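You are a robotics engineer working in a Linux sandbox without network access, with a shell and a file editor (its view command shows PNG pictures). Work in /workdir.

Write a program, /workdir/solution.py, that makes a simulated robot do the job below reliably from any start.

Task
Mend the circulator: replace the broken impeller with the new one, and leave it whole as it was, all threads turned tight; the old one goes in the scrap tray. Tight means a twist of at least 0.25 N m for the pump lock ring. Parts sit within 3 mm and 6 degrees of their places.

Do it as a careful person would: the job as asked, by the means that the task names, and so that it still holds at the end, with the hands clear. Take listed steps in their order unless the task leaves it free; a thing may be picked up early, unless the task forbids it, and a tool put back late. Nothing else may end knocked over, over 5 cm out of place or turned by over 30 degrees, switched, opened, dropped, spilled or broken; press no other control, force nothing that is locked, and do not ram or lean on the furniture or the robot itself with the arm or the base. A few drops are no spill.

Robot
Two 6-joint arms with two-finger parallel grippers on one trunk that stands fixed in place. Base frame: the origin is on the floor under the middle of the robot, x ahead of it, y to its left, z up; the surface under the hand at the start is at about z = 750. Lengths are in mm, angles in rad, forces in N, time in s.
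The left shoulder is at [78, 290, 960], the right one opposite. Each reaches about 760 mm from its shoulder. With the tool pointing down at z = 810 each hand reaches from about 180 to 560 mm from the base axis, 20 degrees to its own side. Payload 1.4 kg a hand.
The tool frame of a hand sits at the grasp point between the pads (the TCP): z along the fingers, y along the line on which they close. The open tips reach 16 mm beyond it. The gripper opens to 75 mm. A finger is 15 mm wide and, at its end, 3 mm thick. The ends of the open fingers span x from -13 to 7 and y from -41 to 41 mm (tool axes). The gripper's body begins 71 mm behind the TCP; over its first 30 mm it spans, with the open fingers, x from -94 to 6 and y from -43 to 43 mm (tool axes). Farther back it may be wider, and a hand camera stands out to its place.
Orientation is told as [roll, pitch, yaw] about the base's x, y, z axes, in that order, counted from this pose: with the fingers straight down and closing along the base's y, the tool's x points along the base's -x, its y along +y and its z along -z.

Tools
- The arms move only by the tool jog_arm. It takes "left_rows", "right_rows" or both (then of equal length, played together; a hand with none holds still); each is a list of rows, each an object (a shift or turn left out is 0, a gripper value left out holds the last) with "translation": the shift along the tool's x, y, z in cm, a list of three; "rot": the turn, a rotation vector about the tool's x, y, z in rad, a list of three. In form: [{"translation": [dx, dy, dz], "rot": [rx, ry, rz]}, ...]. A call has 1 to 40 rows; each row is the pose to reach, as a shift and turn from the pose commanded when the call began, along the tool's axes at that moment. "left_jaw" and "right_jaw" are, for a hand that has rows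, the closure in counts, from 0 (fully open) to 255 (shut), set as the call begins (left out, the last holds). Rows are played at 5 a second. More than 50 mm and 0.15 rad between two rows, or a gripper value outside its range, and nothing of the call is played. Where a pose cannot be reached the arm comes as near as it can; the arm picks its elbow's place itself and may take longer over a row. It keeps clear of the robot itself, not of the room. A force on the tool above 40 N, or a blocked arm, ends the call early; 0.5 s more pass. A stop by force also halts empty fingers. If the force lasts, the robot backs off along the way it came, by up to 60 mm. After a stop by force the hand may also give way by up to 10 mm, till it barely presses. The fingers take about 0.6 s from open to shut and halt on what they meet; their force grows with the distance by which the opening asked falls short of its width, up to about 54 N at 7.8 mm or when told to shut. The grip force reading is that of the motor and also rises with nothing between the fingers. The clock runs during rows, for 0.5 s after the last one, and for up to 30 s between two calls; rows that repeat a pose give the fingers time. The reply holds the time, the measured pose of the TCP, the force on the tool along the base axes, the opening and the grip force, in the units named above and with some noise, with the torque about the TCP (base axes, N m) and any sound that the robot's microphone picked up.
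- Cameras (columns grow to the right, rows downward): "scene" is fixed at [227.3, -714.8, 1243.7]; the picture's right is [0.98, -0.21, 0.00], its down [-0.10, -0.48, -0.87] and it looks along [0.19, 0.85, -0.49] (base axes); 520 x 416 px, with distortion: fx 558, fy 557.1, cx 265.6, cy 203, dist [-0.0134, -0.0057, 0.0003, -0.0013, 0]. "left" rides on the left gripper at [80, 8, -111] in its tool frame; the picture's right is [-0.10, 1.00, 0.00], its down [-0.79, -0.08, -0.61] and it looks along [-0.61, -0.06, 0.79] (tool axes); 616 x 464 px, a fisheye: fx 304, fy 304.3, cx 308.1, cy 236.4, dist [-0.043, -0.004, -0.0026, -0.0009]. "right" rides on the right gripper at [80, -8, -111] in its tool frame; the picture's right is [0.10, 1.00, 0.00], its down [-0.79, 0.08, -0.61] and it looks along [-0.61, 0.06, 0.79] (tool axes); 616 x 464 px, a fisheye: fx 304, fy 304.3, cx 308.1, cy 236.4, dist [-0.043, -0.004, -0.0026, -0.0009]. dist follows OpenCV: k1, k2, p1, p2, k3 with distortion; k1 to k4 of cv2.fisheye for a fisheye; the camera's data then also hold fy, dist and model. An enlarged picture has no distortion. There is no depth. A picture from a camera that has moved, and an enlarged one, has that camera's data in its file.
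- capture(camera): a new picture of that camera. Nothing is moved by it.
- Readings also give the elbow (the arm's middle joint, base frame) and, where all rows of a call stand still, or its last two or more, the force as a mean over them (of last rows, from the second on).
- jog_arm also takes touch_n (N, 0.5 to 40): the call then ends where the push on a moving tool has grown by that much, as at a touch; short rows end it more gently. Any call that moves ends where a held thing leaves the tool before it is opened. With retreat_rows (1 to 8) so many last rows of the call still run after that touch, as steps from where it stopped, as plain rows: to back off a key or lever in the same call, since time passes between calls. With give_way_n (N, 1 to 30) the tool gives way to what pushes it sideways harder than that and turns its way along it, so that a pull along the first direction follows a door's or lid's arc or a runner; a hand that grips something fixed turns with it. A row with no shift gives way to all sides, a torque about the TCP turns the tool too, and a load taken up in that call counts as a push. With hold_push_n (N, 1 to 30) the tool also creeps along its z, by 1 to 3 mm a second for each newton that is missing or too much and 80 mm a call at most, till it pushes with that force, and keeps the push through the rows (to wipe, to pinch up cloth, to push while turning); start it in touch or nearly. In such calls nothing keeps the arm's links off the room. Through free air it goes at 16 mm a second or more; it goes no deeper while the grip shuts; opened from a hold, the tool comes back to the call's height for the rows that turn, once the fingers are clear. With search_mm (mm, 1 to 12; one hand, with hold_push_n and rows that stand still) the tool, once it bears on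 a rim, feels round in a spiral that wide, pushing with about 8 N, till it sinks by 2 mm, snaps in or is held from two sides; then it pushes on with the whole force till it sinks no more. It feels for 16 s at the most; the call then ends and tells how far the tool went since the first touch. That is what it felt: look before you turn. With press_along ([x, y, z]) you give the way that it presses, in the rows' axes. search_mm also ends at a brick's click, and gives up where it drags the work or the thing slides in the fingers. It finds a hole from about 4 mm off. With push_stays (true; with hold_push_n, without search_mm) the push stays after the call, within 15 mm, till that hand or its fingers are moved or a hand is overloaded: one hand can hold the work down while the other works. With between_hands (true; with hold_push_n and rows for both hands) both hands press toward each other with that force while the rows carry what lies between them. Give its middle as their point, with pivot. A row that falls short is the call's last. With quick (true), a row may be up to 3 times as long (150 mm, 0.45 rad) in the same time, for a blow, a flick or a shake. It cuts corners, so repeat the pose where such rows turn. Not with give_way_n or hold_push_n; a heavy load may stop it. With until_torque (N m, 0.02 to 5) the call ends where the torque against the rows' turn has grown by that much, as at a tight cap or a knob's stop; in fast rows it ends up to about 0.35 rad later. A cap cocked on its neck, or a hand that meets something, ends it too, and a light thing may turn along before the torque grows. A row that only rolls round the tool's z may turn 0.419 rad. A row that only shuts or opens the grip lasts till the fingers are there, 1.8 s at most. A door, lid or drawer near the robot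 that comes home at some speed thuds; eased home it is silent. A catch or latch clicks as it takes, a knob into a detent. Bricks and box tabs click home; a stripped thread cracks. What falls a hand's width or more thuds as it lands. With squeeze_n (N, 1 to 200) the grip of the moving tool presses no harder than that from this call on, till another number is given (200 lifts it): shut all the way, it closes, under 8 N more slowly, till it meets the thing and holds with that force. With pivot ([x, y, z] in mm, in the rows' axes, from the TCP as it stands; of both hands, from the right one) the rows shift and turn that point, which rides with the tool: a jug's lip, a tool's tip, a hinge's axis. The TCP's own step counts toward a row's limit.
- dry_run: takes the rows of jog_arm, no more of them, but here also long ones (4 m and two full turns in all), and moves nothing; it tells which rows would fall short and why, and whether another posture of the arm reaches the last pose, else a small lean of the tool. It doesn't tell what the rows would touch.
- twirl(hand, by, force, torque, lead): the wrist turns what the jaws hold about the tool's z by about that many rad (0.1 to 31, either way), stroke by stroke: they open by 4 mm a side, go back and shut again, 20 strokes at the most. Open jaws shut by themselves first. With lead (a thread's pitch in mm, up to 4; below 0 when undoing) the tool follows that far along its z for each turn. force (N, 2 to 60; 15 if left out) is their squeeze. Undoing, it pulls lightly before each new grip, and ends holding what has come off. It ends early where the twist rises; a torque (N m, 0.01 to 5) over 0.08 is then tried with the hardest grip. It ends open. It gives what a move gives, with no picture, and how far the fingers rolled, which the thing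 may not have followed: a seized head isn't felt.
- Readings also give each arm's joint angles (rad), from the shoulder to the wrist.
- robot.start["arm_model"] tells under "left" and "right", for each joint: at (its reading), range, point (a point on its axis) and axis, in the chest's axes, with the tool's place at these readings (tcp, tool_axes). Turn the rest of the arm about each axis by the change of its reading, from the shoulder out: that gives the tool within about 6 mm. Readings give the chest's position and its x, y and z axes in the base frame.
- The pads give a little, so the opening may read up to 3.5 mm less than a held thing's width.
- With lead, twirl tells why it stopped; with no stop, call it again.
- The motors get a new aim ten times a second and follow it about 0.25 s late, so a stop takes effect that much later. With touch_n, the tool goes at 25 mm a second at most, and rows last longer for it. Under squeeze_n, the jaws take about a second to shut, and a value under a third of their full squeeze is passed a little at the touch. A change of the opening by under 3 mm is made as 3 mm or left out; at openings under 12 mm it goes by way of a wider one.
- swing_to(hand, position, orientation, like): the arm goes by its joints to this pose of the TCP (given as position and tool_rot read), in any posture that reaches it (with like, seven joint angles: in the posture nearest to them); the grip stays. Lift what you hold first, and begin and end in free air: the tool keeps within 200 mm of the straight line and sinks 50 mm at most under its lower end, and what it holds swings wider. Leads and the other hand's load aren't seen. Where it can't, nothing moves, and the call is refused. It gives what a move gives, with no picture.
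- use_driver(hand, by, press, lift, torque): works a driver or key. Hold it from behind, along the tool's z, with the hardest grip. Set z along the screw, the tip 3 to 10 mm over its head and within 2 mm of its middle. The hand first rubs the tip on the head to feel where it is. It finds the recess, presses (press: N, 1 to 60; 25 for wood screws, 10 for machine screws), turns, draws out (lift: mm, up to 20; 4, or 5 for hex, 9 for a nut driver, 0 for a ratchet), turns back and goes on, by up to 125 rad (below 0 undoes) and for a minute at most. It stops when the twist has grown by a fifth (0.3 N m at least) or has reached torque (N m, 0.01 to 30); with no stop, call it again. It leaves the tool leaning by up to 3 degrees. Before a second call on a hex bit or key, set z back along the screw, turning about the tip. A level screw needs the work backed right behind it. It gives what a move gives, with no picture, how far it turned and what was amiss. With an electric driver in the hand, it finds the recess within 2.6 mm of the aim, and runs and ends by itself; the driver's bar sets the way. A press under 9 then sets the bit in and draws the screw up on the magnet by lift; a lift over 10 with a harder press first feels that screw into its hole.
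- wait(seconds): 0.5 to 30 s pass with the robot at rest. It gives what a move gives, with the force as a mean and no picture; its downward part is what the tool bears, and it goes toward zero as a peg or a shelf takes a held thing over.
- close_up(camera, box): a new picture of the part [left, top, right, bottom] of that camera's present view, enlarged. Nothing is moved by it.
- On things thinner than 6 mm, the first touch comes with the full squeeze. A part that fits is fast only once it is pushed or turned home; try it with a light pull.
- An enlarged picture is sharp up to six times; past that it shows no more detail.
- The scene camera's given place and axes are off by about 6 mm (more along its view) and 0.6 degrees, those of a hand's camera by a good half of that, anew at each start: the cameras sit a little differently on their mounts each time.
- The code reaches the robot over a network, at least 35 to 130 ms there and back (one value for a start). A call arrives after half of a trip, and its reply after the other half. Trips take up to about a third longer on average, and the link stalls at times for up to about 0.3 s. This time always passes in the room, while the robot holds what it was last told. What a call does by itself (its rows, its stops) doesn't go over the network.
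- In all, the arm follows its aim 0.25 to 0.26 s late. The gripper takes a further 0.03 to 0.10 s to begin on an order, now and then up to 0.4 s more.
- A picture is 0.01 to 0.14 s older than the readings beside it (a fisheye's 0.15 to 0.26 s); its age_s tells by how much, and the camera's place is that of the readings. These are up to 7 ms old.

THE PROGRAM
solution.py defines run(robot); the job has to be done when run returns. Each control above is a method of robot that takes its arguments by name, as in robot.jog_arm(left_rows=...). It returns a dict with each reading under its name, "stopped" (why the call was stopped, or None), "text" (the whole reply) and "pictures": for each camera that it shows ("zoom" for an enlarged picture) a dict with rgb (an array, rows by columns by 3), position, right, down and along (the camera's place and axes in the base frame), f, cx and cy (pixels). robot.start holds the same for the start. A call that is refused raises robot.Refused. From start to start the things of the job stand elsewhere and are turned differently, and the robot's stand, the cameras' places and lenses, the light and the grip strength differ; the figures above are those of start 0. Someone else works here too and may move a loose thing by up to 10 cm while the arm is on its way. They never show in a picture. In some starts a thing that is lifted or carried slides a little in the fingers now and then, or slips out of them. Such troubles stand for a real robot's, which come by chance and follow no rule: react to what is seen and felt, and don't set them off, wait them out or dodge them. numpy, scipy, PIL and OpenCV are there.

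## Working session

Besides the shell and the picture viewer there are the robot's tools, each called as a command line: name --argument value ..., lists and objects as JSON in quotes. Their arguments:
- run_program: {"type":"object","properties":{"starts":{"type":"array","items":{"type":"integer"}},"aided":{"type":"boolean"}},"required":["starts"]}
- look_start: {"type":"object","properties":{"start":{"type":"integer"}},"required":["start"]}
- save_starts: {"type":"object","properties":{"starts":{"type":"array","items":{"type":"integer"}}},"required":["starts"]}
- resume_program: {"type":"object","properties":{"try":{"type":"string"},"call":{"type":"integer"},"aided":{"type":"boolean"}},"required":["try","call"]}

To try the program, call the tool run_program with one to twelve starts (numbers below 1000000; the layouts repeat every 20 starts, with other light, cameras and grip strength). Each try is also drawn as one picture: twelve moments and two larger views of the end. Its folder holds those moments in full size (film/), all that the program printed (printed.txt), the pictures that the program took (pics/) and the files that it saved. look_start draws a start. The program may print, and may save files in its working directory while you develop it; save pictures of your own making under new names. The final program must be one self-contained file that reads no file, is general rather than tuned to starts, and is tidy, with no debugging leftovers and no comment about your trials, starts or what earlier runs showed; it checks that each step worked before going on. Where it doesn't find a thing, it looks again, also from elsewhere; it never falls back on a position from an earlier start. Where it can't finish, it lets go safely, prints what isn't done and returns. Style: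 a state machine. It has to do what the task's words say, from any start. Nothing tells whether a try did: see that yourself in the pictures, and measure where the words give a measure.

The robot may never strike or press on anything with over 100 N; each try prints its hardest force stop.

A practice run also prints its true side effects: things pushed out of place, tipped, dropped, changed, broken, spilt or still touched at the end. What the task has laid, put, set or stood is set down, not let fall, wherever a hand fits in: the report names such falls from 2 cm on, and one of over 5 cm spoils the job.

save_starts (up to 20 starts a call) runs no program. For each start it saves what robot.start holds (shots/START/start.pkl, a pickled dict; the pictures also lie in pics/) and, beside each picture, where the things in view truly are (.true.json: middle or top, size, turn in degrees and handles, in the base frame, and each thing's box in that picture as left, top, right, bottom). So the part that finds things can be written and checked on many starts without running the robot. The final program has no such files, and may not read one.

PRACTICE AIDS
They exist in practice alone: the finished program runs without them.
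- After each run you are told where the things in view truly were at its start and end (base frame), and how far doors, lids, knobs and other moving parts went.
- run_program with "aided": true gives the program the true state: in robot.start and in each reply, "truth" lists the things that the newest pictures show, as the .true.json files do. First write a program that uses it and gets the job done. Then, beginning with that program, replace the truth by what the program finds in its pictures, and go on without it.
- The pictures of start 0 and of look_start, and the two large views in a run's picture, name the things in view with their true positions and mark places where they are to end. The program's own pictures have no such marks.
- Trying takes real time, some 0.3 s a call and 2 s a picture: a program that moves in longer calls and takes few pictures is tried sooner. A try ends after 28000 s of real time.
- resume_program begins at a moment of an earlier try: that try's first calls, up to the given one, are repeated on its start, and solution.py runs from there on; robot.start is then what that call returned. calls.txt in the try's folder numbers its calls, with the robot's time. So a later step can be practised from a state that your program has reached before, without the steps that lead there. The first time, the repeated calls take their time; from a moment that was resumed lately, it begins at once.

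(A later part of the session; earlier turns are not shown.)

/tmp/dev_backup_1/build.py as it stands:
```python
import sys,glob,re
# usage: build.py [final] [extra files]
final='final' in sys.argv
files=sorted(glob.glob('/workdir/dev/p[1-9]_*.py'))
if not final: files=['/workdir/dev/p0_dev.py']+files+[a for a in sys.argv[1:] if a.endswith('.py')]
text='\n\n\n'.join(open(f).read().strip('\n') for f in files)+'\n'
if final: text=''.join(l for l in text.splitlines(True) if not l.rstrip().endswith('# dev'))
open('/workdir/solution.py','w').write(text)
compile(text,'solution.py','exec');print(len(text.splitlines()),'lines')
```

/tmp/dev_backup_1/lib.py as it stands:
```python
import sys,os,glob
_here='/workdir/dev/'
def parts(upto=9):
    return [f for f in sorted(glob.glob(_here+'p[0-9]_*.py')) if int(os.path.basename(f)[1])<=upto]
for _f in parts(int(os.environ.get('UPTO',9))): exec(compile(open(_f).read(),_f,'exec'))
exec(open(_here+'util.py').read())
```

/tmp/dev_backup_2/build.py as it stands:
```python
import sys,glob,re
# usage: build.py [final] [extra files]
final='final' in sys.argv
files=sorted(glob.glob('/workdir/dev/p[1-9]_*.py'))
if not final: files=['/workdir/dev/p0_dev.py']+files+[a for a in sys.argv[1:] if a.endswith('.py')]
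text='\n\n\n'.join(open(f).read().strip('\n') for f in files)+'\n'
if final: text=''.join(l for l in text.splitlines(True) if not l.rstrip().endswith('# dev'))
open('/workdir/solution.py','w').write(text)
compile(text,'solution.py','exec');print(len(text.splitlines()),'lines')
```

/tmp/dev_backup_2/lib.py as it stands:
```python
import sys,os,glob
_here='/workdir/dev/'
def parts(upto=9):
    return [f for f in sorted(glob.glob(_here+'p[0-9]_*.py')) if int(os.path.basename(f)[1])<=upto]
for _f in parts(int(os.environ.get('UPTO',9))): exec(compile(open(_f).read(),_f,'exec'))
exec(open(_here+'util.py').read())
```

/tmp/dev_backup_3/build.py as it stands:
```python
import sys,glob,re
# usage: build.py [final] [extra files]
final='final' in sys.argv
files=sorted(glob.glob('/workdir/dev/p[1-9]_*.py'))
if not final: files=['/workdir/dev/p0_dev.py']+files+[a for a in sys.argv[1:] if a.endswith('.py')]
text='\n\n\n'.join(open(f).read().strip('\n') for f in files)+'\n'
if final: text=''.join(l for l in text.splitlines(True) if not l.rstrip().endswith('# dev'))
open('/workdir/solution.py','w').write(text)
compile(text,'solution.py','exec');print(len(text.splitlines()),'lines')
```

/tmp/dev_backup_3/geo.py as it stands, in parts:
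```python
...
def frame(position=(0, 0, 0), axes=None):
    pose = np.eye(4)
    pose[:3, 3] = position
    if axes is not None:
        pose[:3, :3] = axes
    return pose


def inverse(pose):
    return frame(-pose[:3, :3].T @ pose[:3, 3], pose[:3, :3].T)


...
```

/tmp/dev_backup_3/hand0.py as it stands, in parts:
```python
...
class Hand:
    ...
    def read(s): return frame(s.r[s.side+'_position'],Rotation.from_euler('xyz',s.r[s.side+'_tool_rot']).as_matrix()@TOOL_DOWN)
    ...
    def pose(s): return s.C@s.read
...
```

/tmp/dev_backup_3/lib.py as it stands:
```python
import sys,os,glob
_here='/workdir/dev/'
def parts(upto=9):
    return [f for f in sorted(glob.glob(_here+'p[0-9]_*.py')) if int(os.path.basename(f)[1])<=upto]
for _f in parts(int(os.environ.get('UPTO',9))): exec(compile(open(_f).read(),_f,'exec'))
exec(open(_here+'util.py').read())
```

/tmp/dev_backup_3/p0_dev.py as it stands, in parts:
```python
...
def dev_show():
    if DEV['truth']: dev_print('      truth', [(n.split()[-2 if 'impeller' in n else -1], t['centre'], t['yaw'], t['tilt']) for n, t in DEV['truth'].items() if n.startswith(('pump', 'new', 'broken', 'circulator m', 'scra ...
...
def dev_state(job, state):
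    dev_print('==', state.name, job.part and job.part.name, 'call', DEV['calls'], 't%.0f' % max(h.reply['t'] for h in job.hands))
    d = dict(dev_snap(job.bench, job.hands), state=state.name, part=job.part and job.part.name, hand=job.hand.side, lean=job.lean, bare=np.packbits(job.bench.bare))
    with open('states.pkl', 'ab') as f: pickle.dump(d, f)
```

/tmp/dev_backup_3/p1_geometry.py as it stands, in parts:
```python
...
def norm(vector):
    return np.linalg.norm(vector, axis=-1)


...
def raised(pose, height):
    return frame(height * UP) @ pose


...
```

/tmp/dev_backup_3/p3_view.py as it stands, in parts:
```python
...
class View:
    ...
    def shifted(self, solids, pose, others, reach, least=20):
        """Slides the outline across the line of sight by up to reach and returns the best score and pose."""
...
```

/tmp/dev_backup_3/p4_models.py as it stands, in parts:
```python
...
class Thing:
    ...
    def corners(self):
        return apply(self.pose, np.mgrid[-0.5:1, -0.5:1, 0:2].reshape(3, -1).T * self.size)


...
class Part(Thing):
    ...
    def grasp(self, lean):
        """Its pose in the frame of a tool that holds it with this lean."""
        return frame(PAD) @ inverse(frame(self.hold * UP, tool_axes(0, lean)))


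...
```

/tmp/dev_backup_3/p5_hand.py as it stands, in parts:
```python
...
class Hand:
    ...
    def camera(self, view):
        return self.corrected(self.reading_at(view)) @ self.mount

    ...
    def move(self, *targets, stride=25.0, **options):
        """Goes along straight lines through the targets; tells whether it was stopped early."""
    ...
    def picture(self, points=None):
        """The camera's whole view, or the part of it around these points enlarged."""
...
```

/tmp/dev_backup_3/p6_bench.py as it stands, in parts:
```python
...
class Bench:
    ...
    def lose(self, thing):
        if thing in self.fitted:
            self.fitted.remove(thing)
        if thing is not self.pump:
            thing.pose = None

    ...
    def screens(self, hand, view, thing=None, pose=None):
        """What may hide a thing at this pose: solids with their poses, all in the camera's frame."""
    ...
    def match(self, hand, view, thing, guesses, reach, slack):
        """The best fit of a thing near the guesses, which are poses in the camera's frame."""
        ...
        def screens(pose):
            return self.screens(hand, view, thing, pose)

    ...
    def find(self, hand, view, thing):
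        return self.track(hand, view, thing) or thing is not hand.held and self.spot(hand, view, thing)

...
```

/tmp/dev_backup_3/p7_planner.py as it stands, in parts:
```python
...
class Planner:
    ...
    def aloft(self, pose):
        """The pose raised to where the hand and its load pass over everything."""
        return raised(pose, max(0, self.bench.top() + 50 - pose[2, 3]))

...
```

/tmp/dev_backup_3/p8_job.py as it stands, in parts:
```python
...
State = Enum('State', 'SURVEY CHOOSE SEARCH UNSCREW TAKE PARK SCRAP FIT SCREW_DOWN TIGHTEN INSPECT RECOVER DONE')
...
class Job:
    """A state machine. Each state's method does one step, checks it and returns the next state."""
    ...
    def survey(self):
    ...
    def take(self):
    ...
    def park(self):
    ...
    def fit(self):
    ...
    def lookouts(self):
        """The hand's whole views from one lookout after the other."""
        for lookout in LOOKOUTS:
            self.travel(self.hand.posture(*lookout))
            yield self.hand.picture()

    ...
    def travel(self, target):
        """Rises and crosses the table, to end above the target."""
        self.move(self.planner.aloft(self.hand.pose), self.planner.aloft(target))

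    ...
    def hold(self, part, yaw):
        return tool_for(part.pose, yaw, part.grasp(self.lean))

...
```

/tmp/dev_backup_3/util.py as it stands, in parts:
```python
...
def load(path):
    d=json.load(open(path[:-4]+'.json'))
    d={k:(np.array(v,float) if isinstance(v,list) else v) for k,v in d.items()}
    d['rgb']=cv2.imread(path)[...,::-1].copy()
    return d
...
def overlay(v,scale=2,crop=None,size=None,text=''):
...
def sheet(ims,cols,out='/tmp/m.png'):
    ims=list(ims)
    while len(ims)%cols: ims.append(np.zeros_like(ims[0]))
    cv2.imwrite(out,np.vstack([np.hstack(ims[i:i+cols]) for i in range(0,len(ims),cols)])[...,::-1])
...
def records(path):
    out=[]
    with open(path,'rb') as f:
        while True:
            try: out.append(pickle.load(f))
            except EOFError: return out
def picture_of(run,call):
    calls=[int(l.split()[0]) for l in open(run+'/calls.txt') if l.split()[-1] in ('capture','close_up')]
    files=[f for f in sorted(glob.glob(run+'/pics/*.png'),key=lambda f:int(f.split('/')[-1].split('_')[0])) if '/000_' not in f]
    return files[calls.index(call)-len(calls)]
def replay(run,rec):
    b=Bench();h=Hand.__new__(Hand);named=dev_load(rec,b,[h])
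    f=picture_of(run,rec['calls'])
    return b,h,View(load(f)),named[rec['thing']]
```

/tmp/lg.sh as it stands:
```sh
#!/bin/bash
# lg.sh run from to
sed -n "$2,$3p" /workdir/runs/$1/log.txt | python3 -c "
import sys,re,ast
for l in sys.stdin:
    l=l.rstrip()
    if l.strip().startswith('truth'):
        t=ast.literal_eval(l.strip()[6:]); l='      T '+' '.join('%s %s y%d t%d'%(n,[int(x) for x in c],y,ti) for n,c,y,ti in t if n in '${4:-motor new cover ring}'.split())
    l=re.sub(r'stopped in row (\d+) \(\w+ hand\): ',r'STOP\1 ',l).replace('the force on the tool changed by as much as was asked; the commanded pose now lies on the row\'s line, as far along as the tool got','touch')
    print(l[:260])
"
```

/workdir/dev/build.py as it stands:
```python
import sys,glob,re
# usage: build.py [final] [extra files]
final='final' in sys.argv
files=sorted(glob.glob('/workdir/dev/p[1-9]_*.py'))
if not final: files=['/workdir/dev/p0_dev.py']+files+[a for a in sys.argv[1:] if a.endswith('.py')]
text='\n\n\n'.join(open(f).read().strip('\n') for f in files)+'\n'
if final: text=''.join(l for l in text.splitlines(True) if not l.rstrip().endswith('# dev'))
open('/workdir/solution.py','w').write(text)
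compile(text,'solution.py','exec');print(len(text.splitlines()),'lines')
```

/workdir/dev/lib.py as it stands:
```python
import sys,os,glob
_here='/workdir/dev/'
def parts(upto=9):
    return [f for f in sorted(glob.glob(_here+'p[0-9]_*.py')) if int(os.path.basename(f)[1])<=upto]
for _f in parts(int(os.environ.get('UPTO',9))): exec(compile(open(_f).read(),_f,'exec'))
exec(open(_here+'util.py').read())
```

```bash
cd /workdir; /tmp/lg.sh 024_start60 430 460 "motor new"; /tmp/lg.sh 024_start60 570 640 "motor new"; python3 - <<'E'
exec(open('/workdir/dev/lib.py').read())
run='/workdir/runs/024_start60'
caps=[int(l.split()[0]) for l in open(run+'/calls.txt') if l.split()[-1]=='capture']
cs=[c for c in caps if 330<=c<=353]
print(cs)
ims=[load(picture_of(run,c))['rgb'] for c in cs[:9]]
for im,c in zip(ims,cs): cv2.putText(im,str(c),(5,25),0,.8,(255,0,0),2)
sheet(ims,3)
E
```

```text
== FIT new impeller call 263 t440
      #264 t441 l 6  at [436.8 118.8 886.8] miss [ 1.1 -0.3  2.8] [-0.3 -0.5  0.1] F [-1.5, 0.2, -0.1] T [-0.01, -0.02, -0.01] gap 12.9 lee 0.60
      #265 t443 l 2 {'left_jaw': 181} at [437.3 118.8 886.9] miss [0.5 0.  0.1] [-0.1 -0.1 -0. ] F [0.2, -0.3, -0.1] T [-0.02, 0.01, 0.02] gap 21.8 lee 0.60 heard: thud
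      #266 t444 l 3 {'left_jaw': 255} at [437.6 118.8 886.3] miss [ 0.3  0.  -0.6] [ 0.3 -0.   0.1] F [0.9, -0.1, -0.5] T [-0.01, -0.01, 0.04] gap 0.0 lee 0.60
   SLIP ('FIT', 'new', 1, 0.4)
   TROUBLE the left hand was stopped: INDUCED SLIP ('FIT', 'new', 1, 0.4)
== RECOVER new impeller call 266 t444
      #267 t446 l 3 {'squeeze_n': 200, 'left_jaw': 167} at [437.7 118.9 886.3] miss [0.1 0.1 0. ] [0.  0.1 0.1] F [0.6, -0.3, -0.4] T [0.01, -0.04, 0.01] gap 26.1 lee 0.60
      #268 t447 l 2  at [437.7 118.9 886.3] miss [0. 0. 0.] [0. 0. 0.] F [0.4, 0.2, -0.4] T [0.02, 0.01, -0.02] gap 26.1 lee 0.60
      #269 t449 l 10  at [ 300.2  139.8 1000.3] miss [ 0.2 -0.2  0.3] [-0.1 -0.1 -0.2] F [0.4, 0.4, 0.7] T [-0.01, 0.03, 0.01] gap 26.1 lee 0.44
   fit 84 (084) pump 0.71 344
== CHOOSE new impeller call 270 t449
== SEARCH new impeller call 270 t449
   plan left 0.3 -0.1
      #271 t453 l 12  at [446.9 -17.8 893. ] miss [0.3 0.8 0.6] [-0.1 -0.3  0.3] F [-0.2, 1.5, 0.4] T [-0.04, -0.02, 0.0] gap 26.1 lee 0.30
   fit 85 (085) pump 0.85 404
   fit 86 (085) new impeller 0.62 68
   look new impeller from pump [ 0.43  4.42 68.81] tilt [-3.8   2.25] in tool [15.14  4.27 67.81] error [ 3.4   5.26 -3.12] [ 2.31  0.11 -1.23]
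      T motor [446, -18, 792] y-92 t0 new [444, 110, 764] y-169 t0
== CHOOSE new impeller call 272 t453
== TAKE new impeller call 272 t453
   plan left 0.3 0.0
      #273 t456 l 3  at [442.1 -13.9 887.8] miss [-2.9 -0.5 -4.6] [ 0.5  1.2 -0.4] F [0.0, -0.1, -0.1] T [0.01, -0.01, -0.04] gap 26.1 lee 0.36
   fit 87 (087) pump 0.88 411
   fit 88 (087) new impeller 0.56 61
   fit 89 (087) new impeller 0.56 91
   fit 90 (090) new impeller 0.5 55
   fit 91 (090) new impeller 0.46 58
   fit 92 (090) new impeller 0.39 69
   look new impeller from pump [ 0.43  4.42 68.81] tilt [-3.8   2.25] in tool [13.53  3.16 67.86] error [ 1.99  3.7  -3.59] [ 2.21  0.09 -1.52]
      T motor [446, -18, 792] y-92 t0 new [444, 110, 764] y-169 t0
== RECOVER new impeller call 322 t530
      #323 t531 l 2  at [451.3  -4.2 848.1] miss [-2.6 -2.2  8.3] [-0.4 -0.3 -0.3] F [0.2, -3.0, -5.7] T [0.36, -0.03, 0.05] gap 6.6 lee 0.49
      #324 t533 l 2  at [451.2 -11.1 843. ] miss [-0.4 -2.6  3. ] [-0.7 -0.2 -0.2] F [2.2, -5.3, -5.7] T [0.37, -0.09, 0.04] gap 7.4 lee 0.49
      #325 t534 l 2  at [451.3 -15.  839.6] miss [-3.   3.7  4.7] [0.1 0.4 0.1] F [0.0, -1.1, -2.9] T [0.32, -0.09, 0.03] gap 7.8 lee 0.48
      #326 t535 l 2  at [451.2 -15.3 839.5] miss [-0.1  1.3  4. ] [ 0.   0.1 -0. ] F [-1.3, 0.4, -1.8] T [0.28, -0.12, 0.01] gap 7.8 lee 0.48
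      #327 t536 l 3 {'squeeze_n': 200, 'left_jaw': 167} at [447.5 -14.9 839.4] miss [-3.7  0.4 -0.1] [-0.1  1.   0.1] F [-1.1, -0.1, -1.1] T [0.02, -0.01, 0.0] gap 25.7 lee 0.48
      #328 t538 l 6  at [448.6 -13.2 881.2] miss [ 1.1  1.7 -2.8] [0.3 0.5 0.2] F [0.4, -0.5, 0.0] T [-0.02, -0.01, -0.01] gap 25.7 lee 0.42
      #329 t541 l 12  at [ 301.7  140.1 1003.6] miss [1.7 0.1 3.6] [-0.6 -0.2  0.1] F [0.1, -0.6, 0.2] T [-0.02, 0.01, -0.02] gap 25.7 lee 0.42
   fit 125 (125) pump 0.72 343
== CHOOSE new impeller call 330 t541
== SEARCH new impeller call 330 t541
   plan left 0.3 -0.1
      #331 t545 l 12  at [445.  -16.7 893.6] miss [-1.6  2.   1.2] [ 0.2 -0.2  0.3] F [-0.9, 1.4, -1.1] T [-0.02, 0.0, 0.05] gap 25.7 lee 0.28
   fit 126 (126) pump 0.87 411
   fit 127 (126) new impeller 0.57 60
   fit 128 (126) new impeller 0.6 65
   fit 129 (129) new impeller 0.4 62
   fit 130 (129) new impeller 0.31 56
   fit 131 (129) new impeller 0.47 42
   look new impeller from pump [ 0.   0.  70.4] tilt [0. 0.] in tool [15.57 -2.1  67.9 ] error [ 4.04  4.49 -3.05] [ 2.26  0.11 -0.94]
      T motor [446, -18, 792] y-92 t0 new [444, 110, 764] y-169 t0
      #334 t553 l 12  at [ 301.4  137.7 1000.3] miss [ 1.4 -2.3  0.3] [-0.   0.3 -0.4] F [0.4, 0.4, -0.1] T [-0.01, 0.05, -0.01] gap 25.7 lee 0.42
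   fit 132 (132) pump 0.7 338
   fit 133 (132) new impeller 0.39 68
      #336 t556 l 7  at [259.4 241.9 959.7] miss [-0.6  1.9 -0.3] [-0.  -0.2 -0. ] F [-1.3, -0.4, -0.9] T [0.01, 0.05, 0.0] gap 25.7 lee 0.49
   fit 134 (134) pump 0.67 326
   fit 135 (134) new impeller 0.52 58
      #338 t561 l 11  at [330.9  52.8 958. ] miss [ 0.9  2.8 -2. ] [0.1 0.  0.3] F [0.9, -0.6, 1.1] T [-0.01, 0.0, 0.02] gap 25.7 lee 0.57
   fit 136 (136) pump 0.79 375
   fit 137 (136) new impeller 0.64 99
      #340 t565 l 8  at [212.1 118.9 959.6] miss [ 2.1 -1.1 -0.4] [ 0.3 -0.  -0.3] F [0.5, 0.9, 0.3] T [0.0, 0.0, -0.02] gap 25.7 lee 0.37
   fit 138 (138) pump 0.61 133
   fit 139 (138) pump 0.62 141
   fit 140 (138) pump 0.31 84
   fit 141 (138) new impeller 0.35 62
      #342 t578 l 11  at [249.6 328.6 978.2] miss [-0.4 -1.4 -1.8] [-0.2  0.4  0.3] F [0.1, -0.5, -0.3] T [0.02, 0.04, 0.0] gap 25.7 lee 0.27
      #343 t580 r 10  at [ 295.4 -140.2 1000.1] miss [-4.6 -0.2  0.1] [0.4 0.4 0.4] F [-0.7, -0.8, -0.3] T [-0.05, 0.01, 0.01] gap 26.1 lee 0.40
   fit 142 (142) pump 0.86 364
   fit 143 (142) new impeller 0.5 87
      #345 t584 r 7  at [ 261.8 -239.5  959.2] miss [ 1.8  0.5 -0.8] [-0.3 -0.4 -0.2] F [0.3, -0.4, -1.8] T [0.02, -0.02, -0.02] gap 26.1 lee 0.49
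   fit 144 (144) pump 0.86 349
   fit 145 (144) new impeller 0.55 91
      #347 t589 r 11  at [329.3 -51.4 960. ] miss [-0.7 -1.4 -0. ] [-0.  -0.1 -0.5] F [-1.6, -1.0, 0.4] T [-0.01, -0.01, -0.01] gap 26.1 lee 0.52
   fit 146 (146) pump 0.91 375
   fit 147 (146) new impeller 0.39 69
      #349 t592 r 8  at [ 212.3 -117.9  960. ] miss [ 2.3  2.1 -0. ] [ 0.  -0.1  0.4] F [-0.5, 0.6, -0.4] T [-0.03, 0.0, -0.01] gap 26.1 lee 0.36
   fit 148 (148) pump 0.96 174
   fit 149 (148) pump 0.96 174
   fit 150 (148) pump 0.92 165
   fit 151 (148) new impeller 0.43 76
   TROUBLE the new impeller is not to be found
== RECOVER new impeller call 350 t592
      #351 t601 r 2  at [ 212.1 -117.8  959.8] miss [-0.2  0.1 -0.2] [0. 0. 0.] F [0.0, -0.2, 0.5] T [0.0, -0.01, 0.01] gap 26.1 lee 0.36
      #352 t603 r 6  at [ 297.6 -140.   999.4] miss [-2.4 -0.  -0.6] [ 0.2  0.4 -0.1] F [-2.0, -0.4, -0.5] T [-0.01, -0.01, -0.02] gap 26.1 lee 0.42
   fit 152 (152) pump 0.86 365
== CHOOSE new impeller call 353 t603
== SEARCH new impeller call 353 t603
   plan right 0.3 0.0
      #354 t606 r 11  at [448.5 -21.3 895.1] miss [ 1.9 -2.3  2.7] [-0.2 -0.7  0.4] F [-0.8, -1.0, 0.6] T [-0.05, -0.01, 0.03] gap 26.1 lee 0.34
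   fit 153 (153) pump 0.86 391
   fit 154 (153) new impeller 0.55 59
   fit 155 (153) new impeller 0.65 116
   look new impeller from pump [-4.95 -0.62 82.79] tilt [-3.29 -0.41] in tool [25.4   7.   54.32] error [ 2.05 -1.84 -0.21] [-0.64 -0.99  0.52]
      T motor [446, -18, 792] y-92 t0 new [444, 110, 764] y-169 t0
== CHOOSE new impeller call 355 t606
== TAKE new impeller call 355 t606
   plan right 0.3 0.0
      #356 t610 r 3  at [439.1 -20.  886.5] miss [-0.8 -0.1 -5.9] [-0.2  1.1 -0.1] F [0.4, 0.4, 0.0] T [0.0, 0.05, -0.02] gap 26.1 lee 0.41
   fit 156 (156) pump 0.86 396
   fit 157 (156) new impeller 0.54 93
   fit 158 (156) new impeller 0.6 100
[330, 333, 335, 337, 339, 341, 344, 346, 348, 350, 353]
```

View /tmp/m.png

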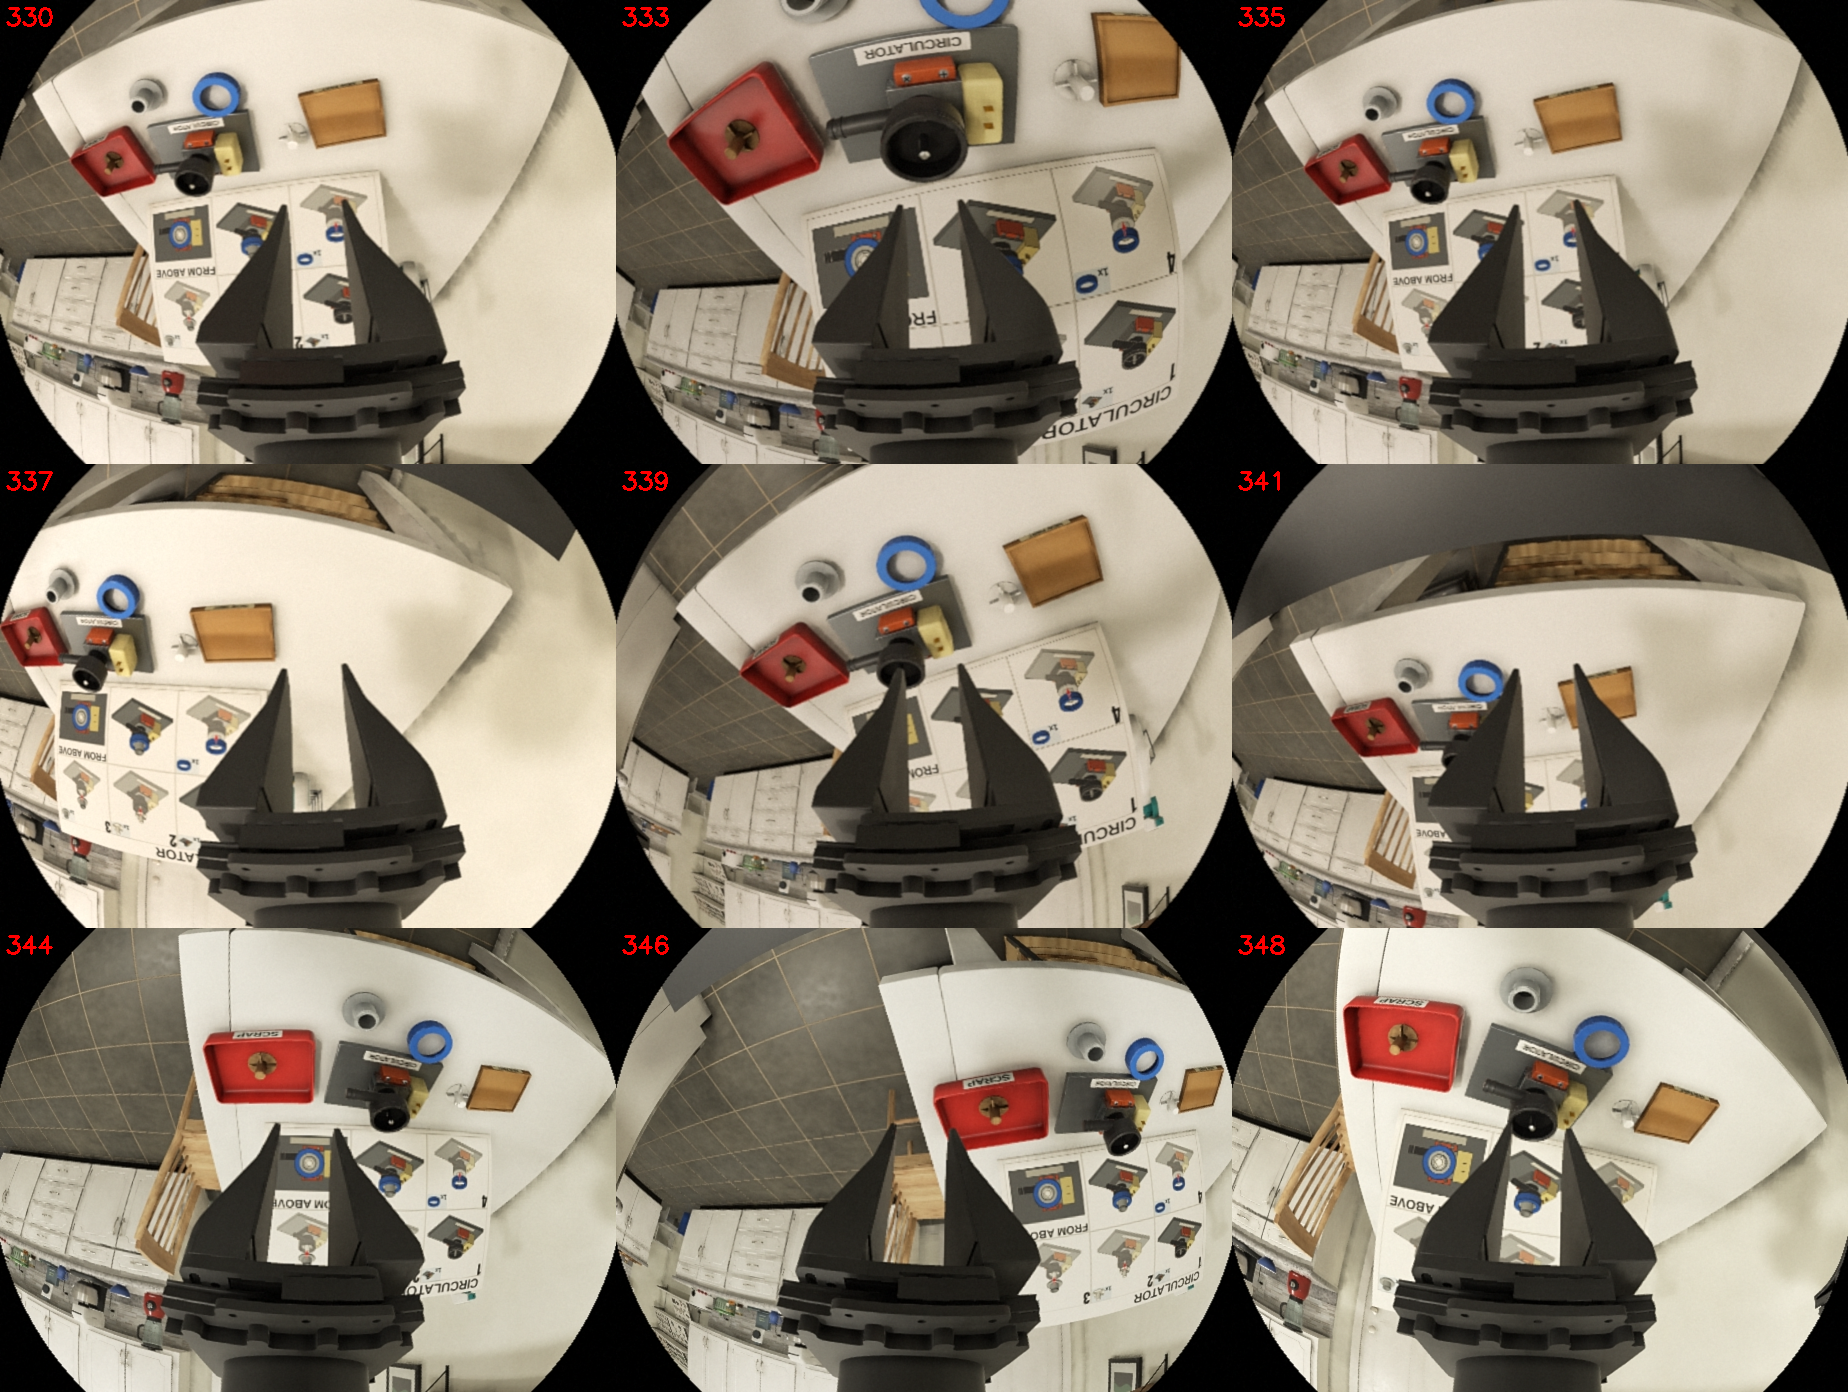

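```bash
cd /workdir; cat > /tmp/t40.py <<'E'
exec(open('/workdir/dev/lib.py').read())
DEV['save']=False; DEV['log']=open('/dev/null','w')
run='/workdir/runs/024_start60'
caps=[int(l.split()[0]) for l in open(run+'/calls.txt') if l.split()[-1]=='capture']
done=set();ims=[]
for rec in records(run+'/looks.pkl'):
    if rec['calls'] in done or rec['calls'] not in caps or not 270<=rec['calls']<=380: continue
    if rec['thing']!='new impeller': continue
    done.add(rec['calls'])
    b,h,v,th=replay(run,rec)
    b.lose(th)
    true=np.array([444,110,750.])-np.array([446,-18,750.])+b.pump.pose[:3,3]
    g=inverse(h.camera(v))@frame(true)
    sc=b.screens(h,v,th,g)
    s,p=v.shifted(th.solids,g,sc,14,20)
    f=v.fit(th.solids,p,sc,(10,.05))
    if not hasattr(f,'debug'): continue
    print(rec['calls'],'%.2f'%s,'%.2f'%f.share,f.count,(h.camera(v)@f.pose)[:3,3]-true,'dist %.0f'%norm(g[:3,3]))
    v.debug=f.debug
    ims.append(overlay(v,6,60,300,'%d %.2f'%(rec['calls'],f.share)))
sheet(ims,5)
E
python3 /tmp/t40.py
```

```text
275 0.64 0.58 105 [-4.74 -4.64 12.89] dist 270
283 0.60 0.55 99 [-4.37 -4.31 11.63] dist 267
298 0.63 0.56 101 [ 1.05 -0.61  1.75] dist 239
333 0.59 0.54 98 [-0.9   1.37  4.61] dist 269
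335 0.45 0.66 118 [-4.48  6.78  6.92] dist 420
337 0.48 0.52 96 [ 25.03   2.42 -25.18] dist 426
339 0.43 0.47 85 [-0.04  3.47  0.27] dist 361
341 0.36 0.41 72 [ 20.42   4.17 -31.  ] dist 450
344 0.59 0.64 115 [-8.33 -5.7  11.73] dist 496
346 0.56 0.51 90 [ 9.33 23.83 -5.83] dist 525
348 0.67 0.62 115 [-6.95 -4.08 11.02] dist 415
350 0.61 0.66 115 [-0.56 -4.89 -0.97] dist 509
```

View /tmp/m.png

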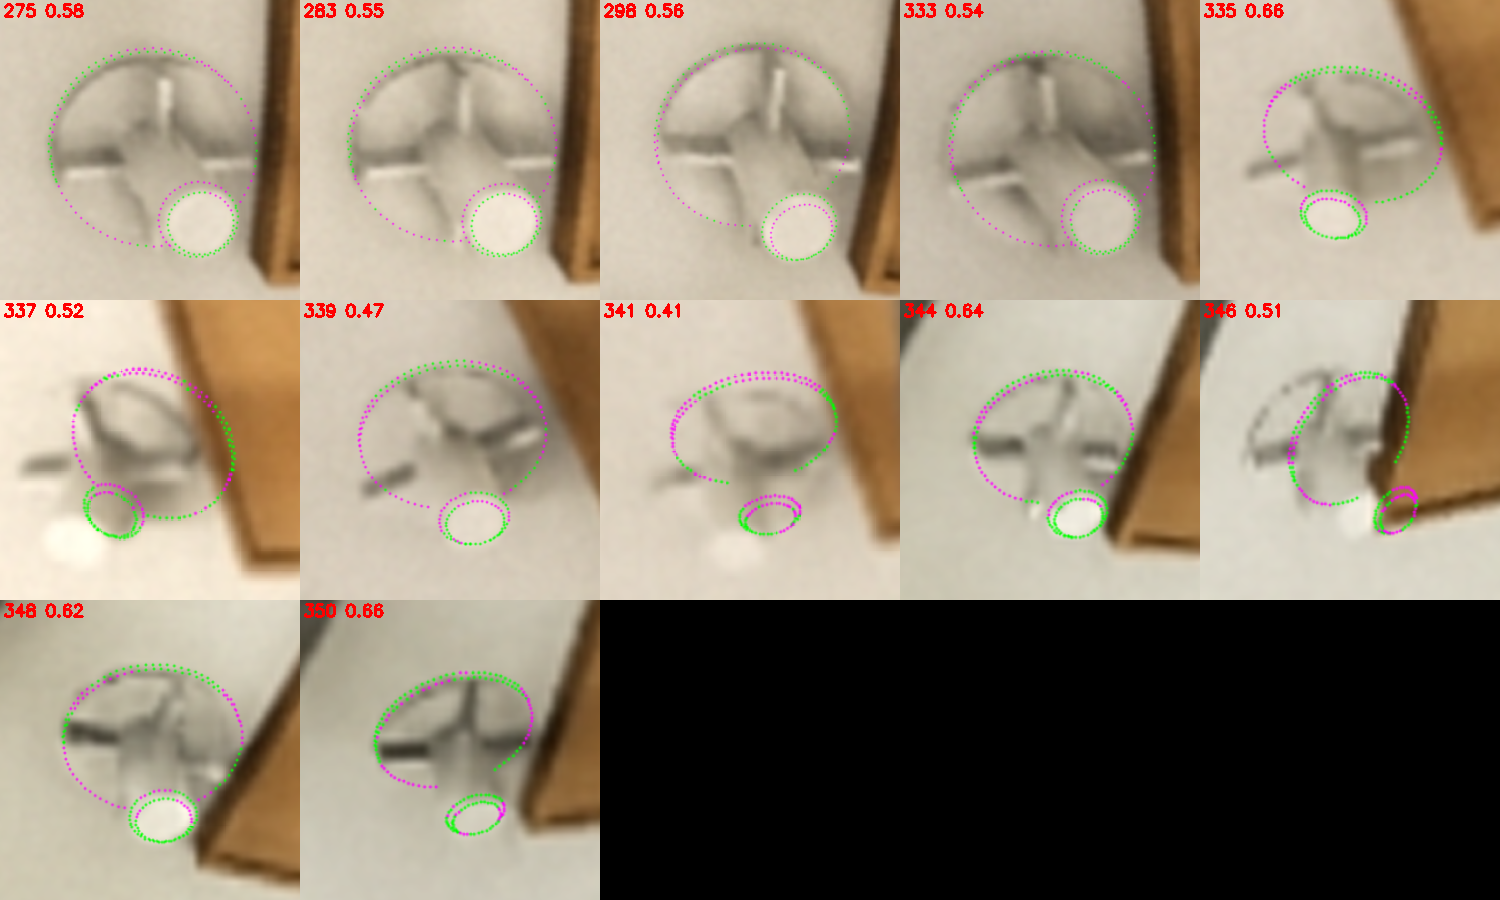

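```bash
cd /workdir; cat /tmp/events.py; python3 /tmp/events.py 021; python3 /tmp/events.py 023; grep -l . runs/02[13]_*/printed.txt | xargs grep -v "^The circulator" | cut -c1-200
```

```text
# things that moved while not held, slides in the fingers, troubles
import sys,glob,re,ast,numpy as np
for run in sorted(glob.glob('/workdir/runs/%s*'%sys.argv[1])):
    print('=====',run[-11:]);last={};state='';held=None;tool=None;call=0;touched=set()
    for l in open(run+'/log.txt'):
        s=l.strip()
        if s.startswith('=='):
            state=s
            if 'TAKE' in s or 'UNSCREW' in s: tool=None
        if s.startswith('#'): call=s.split()[0]
        if 'TROUBLE' in s or ('pump placed' in s and 'SURVEY' not in state) or 'twists' in s or 'force stop' in s: print('  ',call,state[3:22],s)
        if s.startswith('#') and 'stopped' in s and 'touch_n' not in s and 'until_torque' not in s and 'search' not in s: print('  ',state[3:22],s[:300])
        if s.startswith(('== PARK','== FIT','== SCRAP')): touched.add({'lock':'ring','old':'broken'}.get(s.split()[2],s.split()[2]))
        if s.startswith('look') and state.startswith('== FIT'):
            t=np.array(re.search(r'in tool \[([^]]*)\]',s).group(1).split(),float)
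            if tool is not None and 2<np.linalg.norm(t-tool)<25: print('  ',call,state[3:22],'slide',(t-tool).round(1))
            tool=t
        if s.startswith('truth'):
            for n,c,y,ti in ast.literal_eval(s[6:]):
                c=np.array(c)
                if n in last and (np.linalg.norm(c-last[n])>10 or ti>20) and n not in touched and np.any(c!=last[n]): print('  ',call,state[3:22],'moved',n,last[n],c,'tilt',ti)
                last[n]=c
            if not state.startswith('== FIT'): touched=set()
===== 021_start29
   #177 SCRAP old impeller  moved broken [ 367. -221.  872.] [ 370. -229.  768.] tilt 0
   TAKE lock ring call #299 t460 r 13  at [330.7 -40.8 865.9] miss [  0.7   0.6 -42.1] [0.  0.4 0. ] F [1.5, 1.8, -0.2] T [0.01, -0.01, -0.01] gap 0.0 lee 0.73 stopped in row 9 (right hand): the held thing left the tool; the commanded pose is now the measured one
   #299 TAKE lock ring call TROUBLE the right hand was stopped: stopped in row 9 (right hand): the held thing left the tool; the commanded pose is now the measured one
   #447 TIGHTEN None call 4 twists [0.0, 0.22, 0.32, 0.52, 0.6]
===== 021_start30
   #150 SCRAP old impeller  moved broken [353. -92. 872.] [361. -98. 768.] tilt 0
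   #289 SCREW_DOWN None cal TROUBLE the lock ring has moved
   #311 SCREW_DOWN None cal TROUBLE the lock ring has moved
   #333 SCREW_DOWN None cal TROUBLE the lock ring has moved
   #355 SCREW_DOWN None cal TROUBLE the lock ring has moved
   #377 SCREW_DOWN None cal TROUBLE the lock ring has moved
   #425 TIGHTEN None call 4 twists [0.0, 0.04, 0.02, 0.03, 0.03, 0.04, 0.02, 0.04, 0.01, 0.05, 0.01, 0.01, 0.04, 0.04, 0.03, 0.07, 0.12, 0.15, 0.2, 0.24]
   #456 TIGHTEN None call 4 twists [0.0, 0.25, 0.36, 0.48, 0.61]
===== 021_start31
   #158 SCRAP old impeller  moved broken [ 435. -184.  870.] [ 441. -194.  768.] tilt 0
   #392 TIGHTEN None call 3 twists [0.0, 0.27, 0.36, 0.45, 0.6]
===== 021_start32
   #161 SCRAP old impeller  moved broken [ 379. -185.  871.] [ 380. -185.  768.] tilt 0
   #196 FIT new impeller ca slide [-2.  -0.3  0.7]
   #394 TIGHTEN None call 3 twists [0.0, 0.18, 0.36, 0.41, 0.55]
===== 021_start33
   #173 SCRAP old impeller  moved broken [ 439. -131.  875.] [ 443. -133.  768.] tilt 0
   #181 TAKE new impeller c moved new [437. 243. 772.] [428. 215. 772.] tilt 0
   #181 TAKE new impeller c TROUBLE the new impeller has moved
   #186 TAKE new impeller c TROUBLE the new impeller is not where it was
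   #422 TIGHTEN None call 4 twists [0.0, 0.23, 0.35, 0.41, 0.54, 0.67]
===== 021_start34
   #150 SCRAP old impeller  moved broken [ 461. -151.  875.] [ 470. -148.  768.] tilt 0
   #379 TIGHTEN None call 3 twists [0.0, 0.23, 0.35, 0.4, 0.58]
===== 021_start36
   #159 SCRAP old impeller  moved broken [ 451. -180.  873.] [ 439. -177.  768.] tilt 0
   #367 TIGHTEN None call 3 twists [0.0, 0.22, 0.39, 0.55]
===== 021_start37
   #171 SCRAP old impeller  moved broken [ 362. -243.  872.] [ 361. -237.  768.] tilt 0
   #428 TIGHTEN None call 4 twists [0.0, 0.18, 0.33, 0.39, 0.52, 0.69]
===== 021_start38
   #149 SCRAP old impeller  moved broken [ 424. -176.  871.] [ 416. -177.  768.] tilt 0
   #359 TIGHTEN None call 3 twists [0.0, 0.24, 0.36, 0.44, 0.54, 0.66]
===== 021_start39
   #159 SCRAP old impeller  moved broken [ 453. -229.  870.] [ 462. -229.  768.] tilt 0
   #381 TIGHTEN None call 3 twists [0.0, 0.23, 0.33, 0.45, 0.47, 0.58]
===== 021_start41
   #149 SCRAP old impeller  moved broken [414. -70. 873.] [417. -73. 768.] tilt 0
   #376 TIGHTEN None call 3 twists [0.0, 0.28, 0.31, 0.43, 0.55]
===== 021_start46
   #150 SCRAP old impeller  moved broken [ 305. -175.  868.] [ 318. -186.  869.] tilt 2
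   #156 SCRAP old impeller  moved broken [ 318. -186.  869.] [ 320. -189.  768.] tilt 0
   #209 FIT new impeller ca slide [ 0.  -0.6 -3.1]
   #213 FIT new impeller ca slide [ 1.8  0.4 -2.8]
   #217 FIT new impeller ca slide [-1.5  0.3  5.1]
   #409 SCREW_DOWN None cal pump placed [416.07  21.39 750.  ] [  -0.     -0.   -111.11]
   #409 SCREW_DOWN None cal moved motor [422.   2. 792.] [411.  17. 792.] tilt 0
   #409 SCREW_DOWN None cal moved new [423.   2. 828.] [411.  17. 828.] tilt 0
   #409 SCREW_DOWN None cal moved cover [423.   2. 841.] [412.  17. 841.] tilt 0
   #409 SCREW_DOWN None cal moved ring [422.   2. 829.] [411.  17. 828.] tilt 0
   #427 TIGHTEN None call 4 twists [0.0, 0.32, 0.44, 0.55]
===== 023_start35
   #5 SURVEY None call 0  TROUBLE the hands do not see the pump in the same place
   #164 SCRAP old impeller  moved broken [ 366. -190.  873.] [ 372. -200.  768.] tilt 0
   #248 TAKE lock ring call moved ring [315. 129. 758.] [312. 199. 758.] tilt 0
   #248 TAKE lock ring call TROUBLE the lock ring has moved
   #409 TIGHTEN None call 4 twists [0.0, 0.24, 0.34, 0.43, 0.51, 0.61]
===== 023_start40
   #178 SCRAP old impeller  moved broken [ 443. -187.  873.] [ 442. -186.  768.] tilt 0
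   #415 TIGHTEN None call 4 twists [0.0, 0.16, 0.32, 0.4, 0.52, 0.65]
===== 023_start42
   #178 SCRAP old impeller  moved broken [ 397. -186.  878.] [ 399. -196.  768.] tilt 0
   #446 TIGHTEN None call 4 twists [0.0, 0.29, 0.39, 0.47, 0.57]
===== 023_start43
   #151 SCRAP old impeller  moved broken [ 464. -190.  872.] [ 481. -194.  768.] tilt 0
   #361 TIGHTEN None call 3 twists [0.0, 0.23, 0.42, 0.46, 0.55]
===== 023_start44
   #159 SCRAP old impeller  moved broken [ 417. -191.  869.] [ 425. -192.  768.] tilt 0
   #375 TIGHTEN None call 3 twists [0.0, 0.26, 0.29, 0.44, 0.58]
===== 023_start45
   #184 SCRAP old impeller  moved broken [ 380. -147.  875.] [ 386. -154.  768.] tilt 0
   #438 TIGHTEN None call 4 twists [0.0, 0.08, 0.25, 0.38, 0.41, 0.55]
===== 023_start47
   #147 SCRAP old impeller  moved broken [403. -84. 872.] [404. -87. 768.] tilt 0
   #359 TIGHTEN None call 3 twists [0.0, 0.23, 0.4, 0.44, 0.56]
===== 023_start48
   #158 SCRAP old impeller  moved broken [ 482. -188.  875.] [ 470. -191.  768.] tilt 0
   #367 TIGHTEN None call 3 twists [0.0, 0.16, 0.34, 0.48, 0.57]
===== 023_start49
   #178 SCRAP old impeller  moved broken [ 368. -224.  871.] [ 371. -228.  768.] tilt 0
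   #413 TIGHTEN None call 4 twists [0.0, 0.24, 0.38, 0.46, 0.55]
===== 023_start50
   #149 SCRAP old impeller  moved broken [358. -92. 872.] [ 362. -100.  768.] tilt 0
   #353 TIGHTEN None call 3 twists [0.0, 0.24, 0.36, 0.45, 0.59]
===== 023_start53
   #169 SCRAP old impeller  moved broken [ 439. -130.  874.] [ 442. -132.  768.] tilt 0
   #400 TIGHTEN None call 3 twists [0.0, 0.19, 0.32, 0.45, 0.56]
===== 023_start55
   #158 SCRAP old impeller  moved broken [ 371. -193.  872.] [ 372. -199.  768.] tilt 0
   #166 TAKE new impeller c moved new [453. 146. 772.] [431. 166. 772.] tilt 0
   #166 TAKE new impeller c TROUBLE the new impeller has moved
   #409 TIGHTEN None call 4 twists [0.0, 0.26, 0.36, 0.44, 0.5, 0.58]
runs/021_start29/printed.txt:TAKE: the right hand was stopped: stopped in row 9 (right hand): the held thing left the tool; the commanded pose is now the measured one
runs/021_start30/printed.txt:SCREW_DOWN: the lock ring has moved
runs/021_start30/printed.txt:SCREW_DOWN: the lock ring has moved
runs/021_start30/printed.txt:SCREW_DOWN: the lock ring has moved
runs/021_start30/printed.txt:SCREW_DOWN: the lock ring has moved
runs/021_start30/printed.txt:SCREW_DOWN: the lock ring has moved
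runs/021_start33/printed.txt:TAKE: the new impeller has moved
runs/021_start33/printed.txt:TAKE: the new impeller is not where it was
runs/023_start35/printed.txt:SURVEY: the hands do not see the pump in the same place
runs/023_start35/printed.txt:TAKE: the lock ring has moved
runs/023_start55/printed.txt:TAKE: the new impeller has moved
```

```bash
cd /workdir; cat > dev/x_white.py <<'E'
def run(robot):
    job = Job(robot); bench = job.bench
    dev_state(job, State.SURVEY); job.survey()
    for part in (bench.new,):
        job.part = part
        dev_state(job, State.TAKE); job.take()
        job.withdraw = lambda part: job.move(raised(job.hand.pose, 30), job.planner.aloft(raised(job.hand.pose, 30)), stride=12)
        dev_state(job, State.PARK); job.park()
        dev_state(job, State.SEARCH)
        hand = job.hand; pose = part.pose.copy()
        def shot(zoom):
            view = hand.picture(part.corners() if zoom else None)
            bench.match(hand, view, part, [inverse(hand.camera(view)) @ pose], 14, (10, .05)); dev_show()
        for view in job.lookouts():
            bench.find(hand, view, bench.pump)
            bench.match(hand, view, part, [inverse(hand.camera(view)) @ pose], 14, (10, .05))
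            shot(True)
        yaw = job.planner.yaw(hand, pose, part.grasp(job.lean))
        job.travel(job.hold(part, yaw)); shot(True); shot(False)
        for height in (34, 16):
            job.move(raised(job.hold(part, yaw), height)); shot(True)
E
python3 dev/build.py dev/x_white.py
```

```text
1469 lines
```

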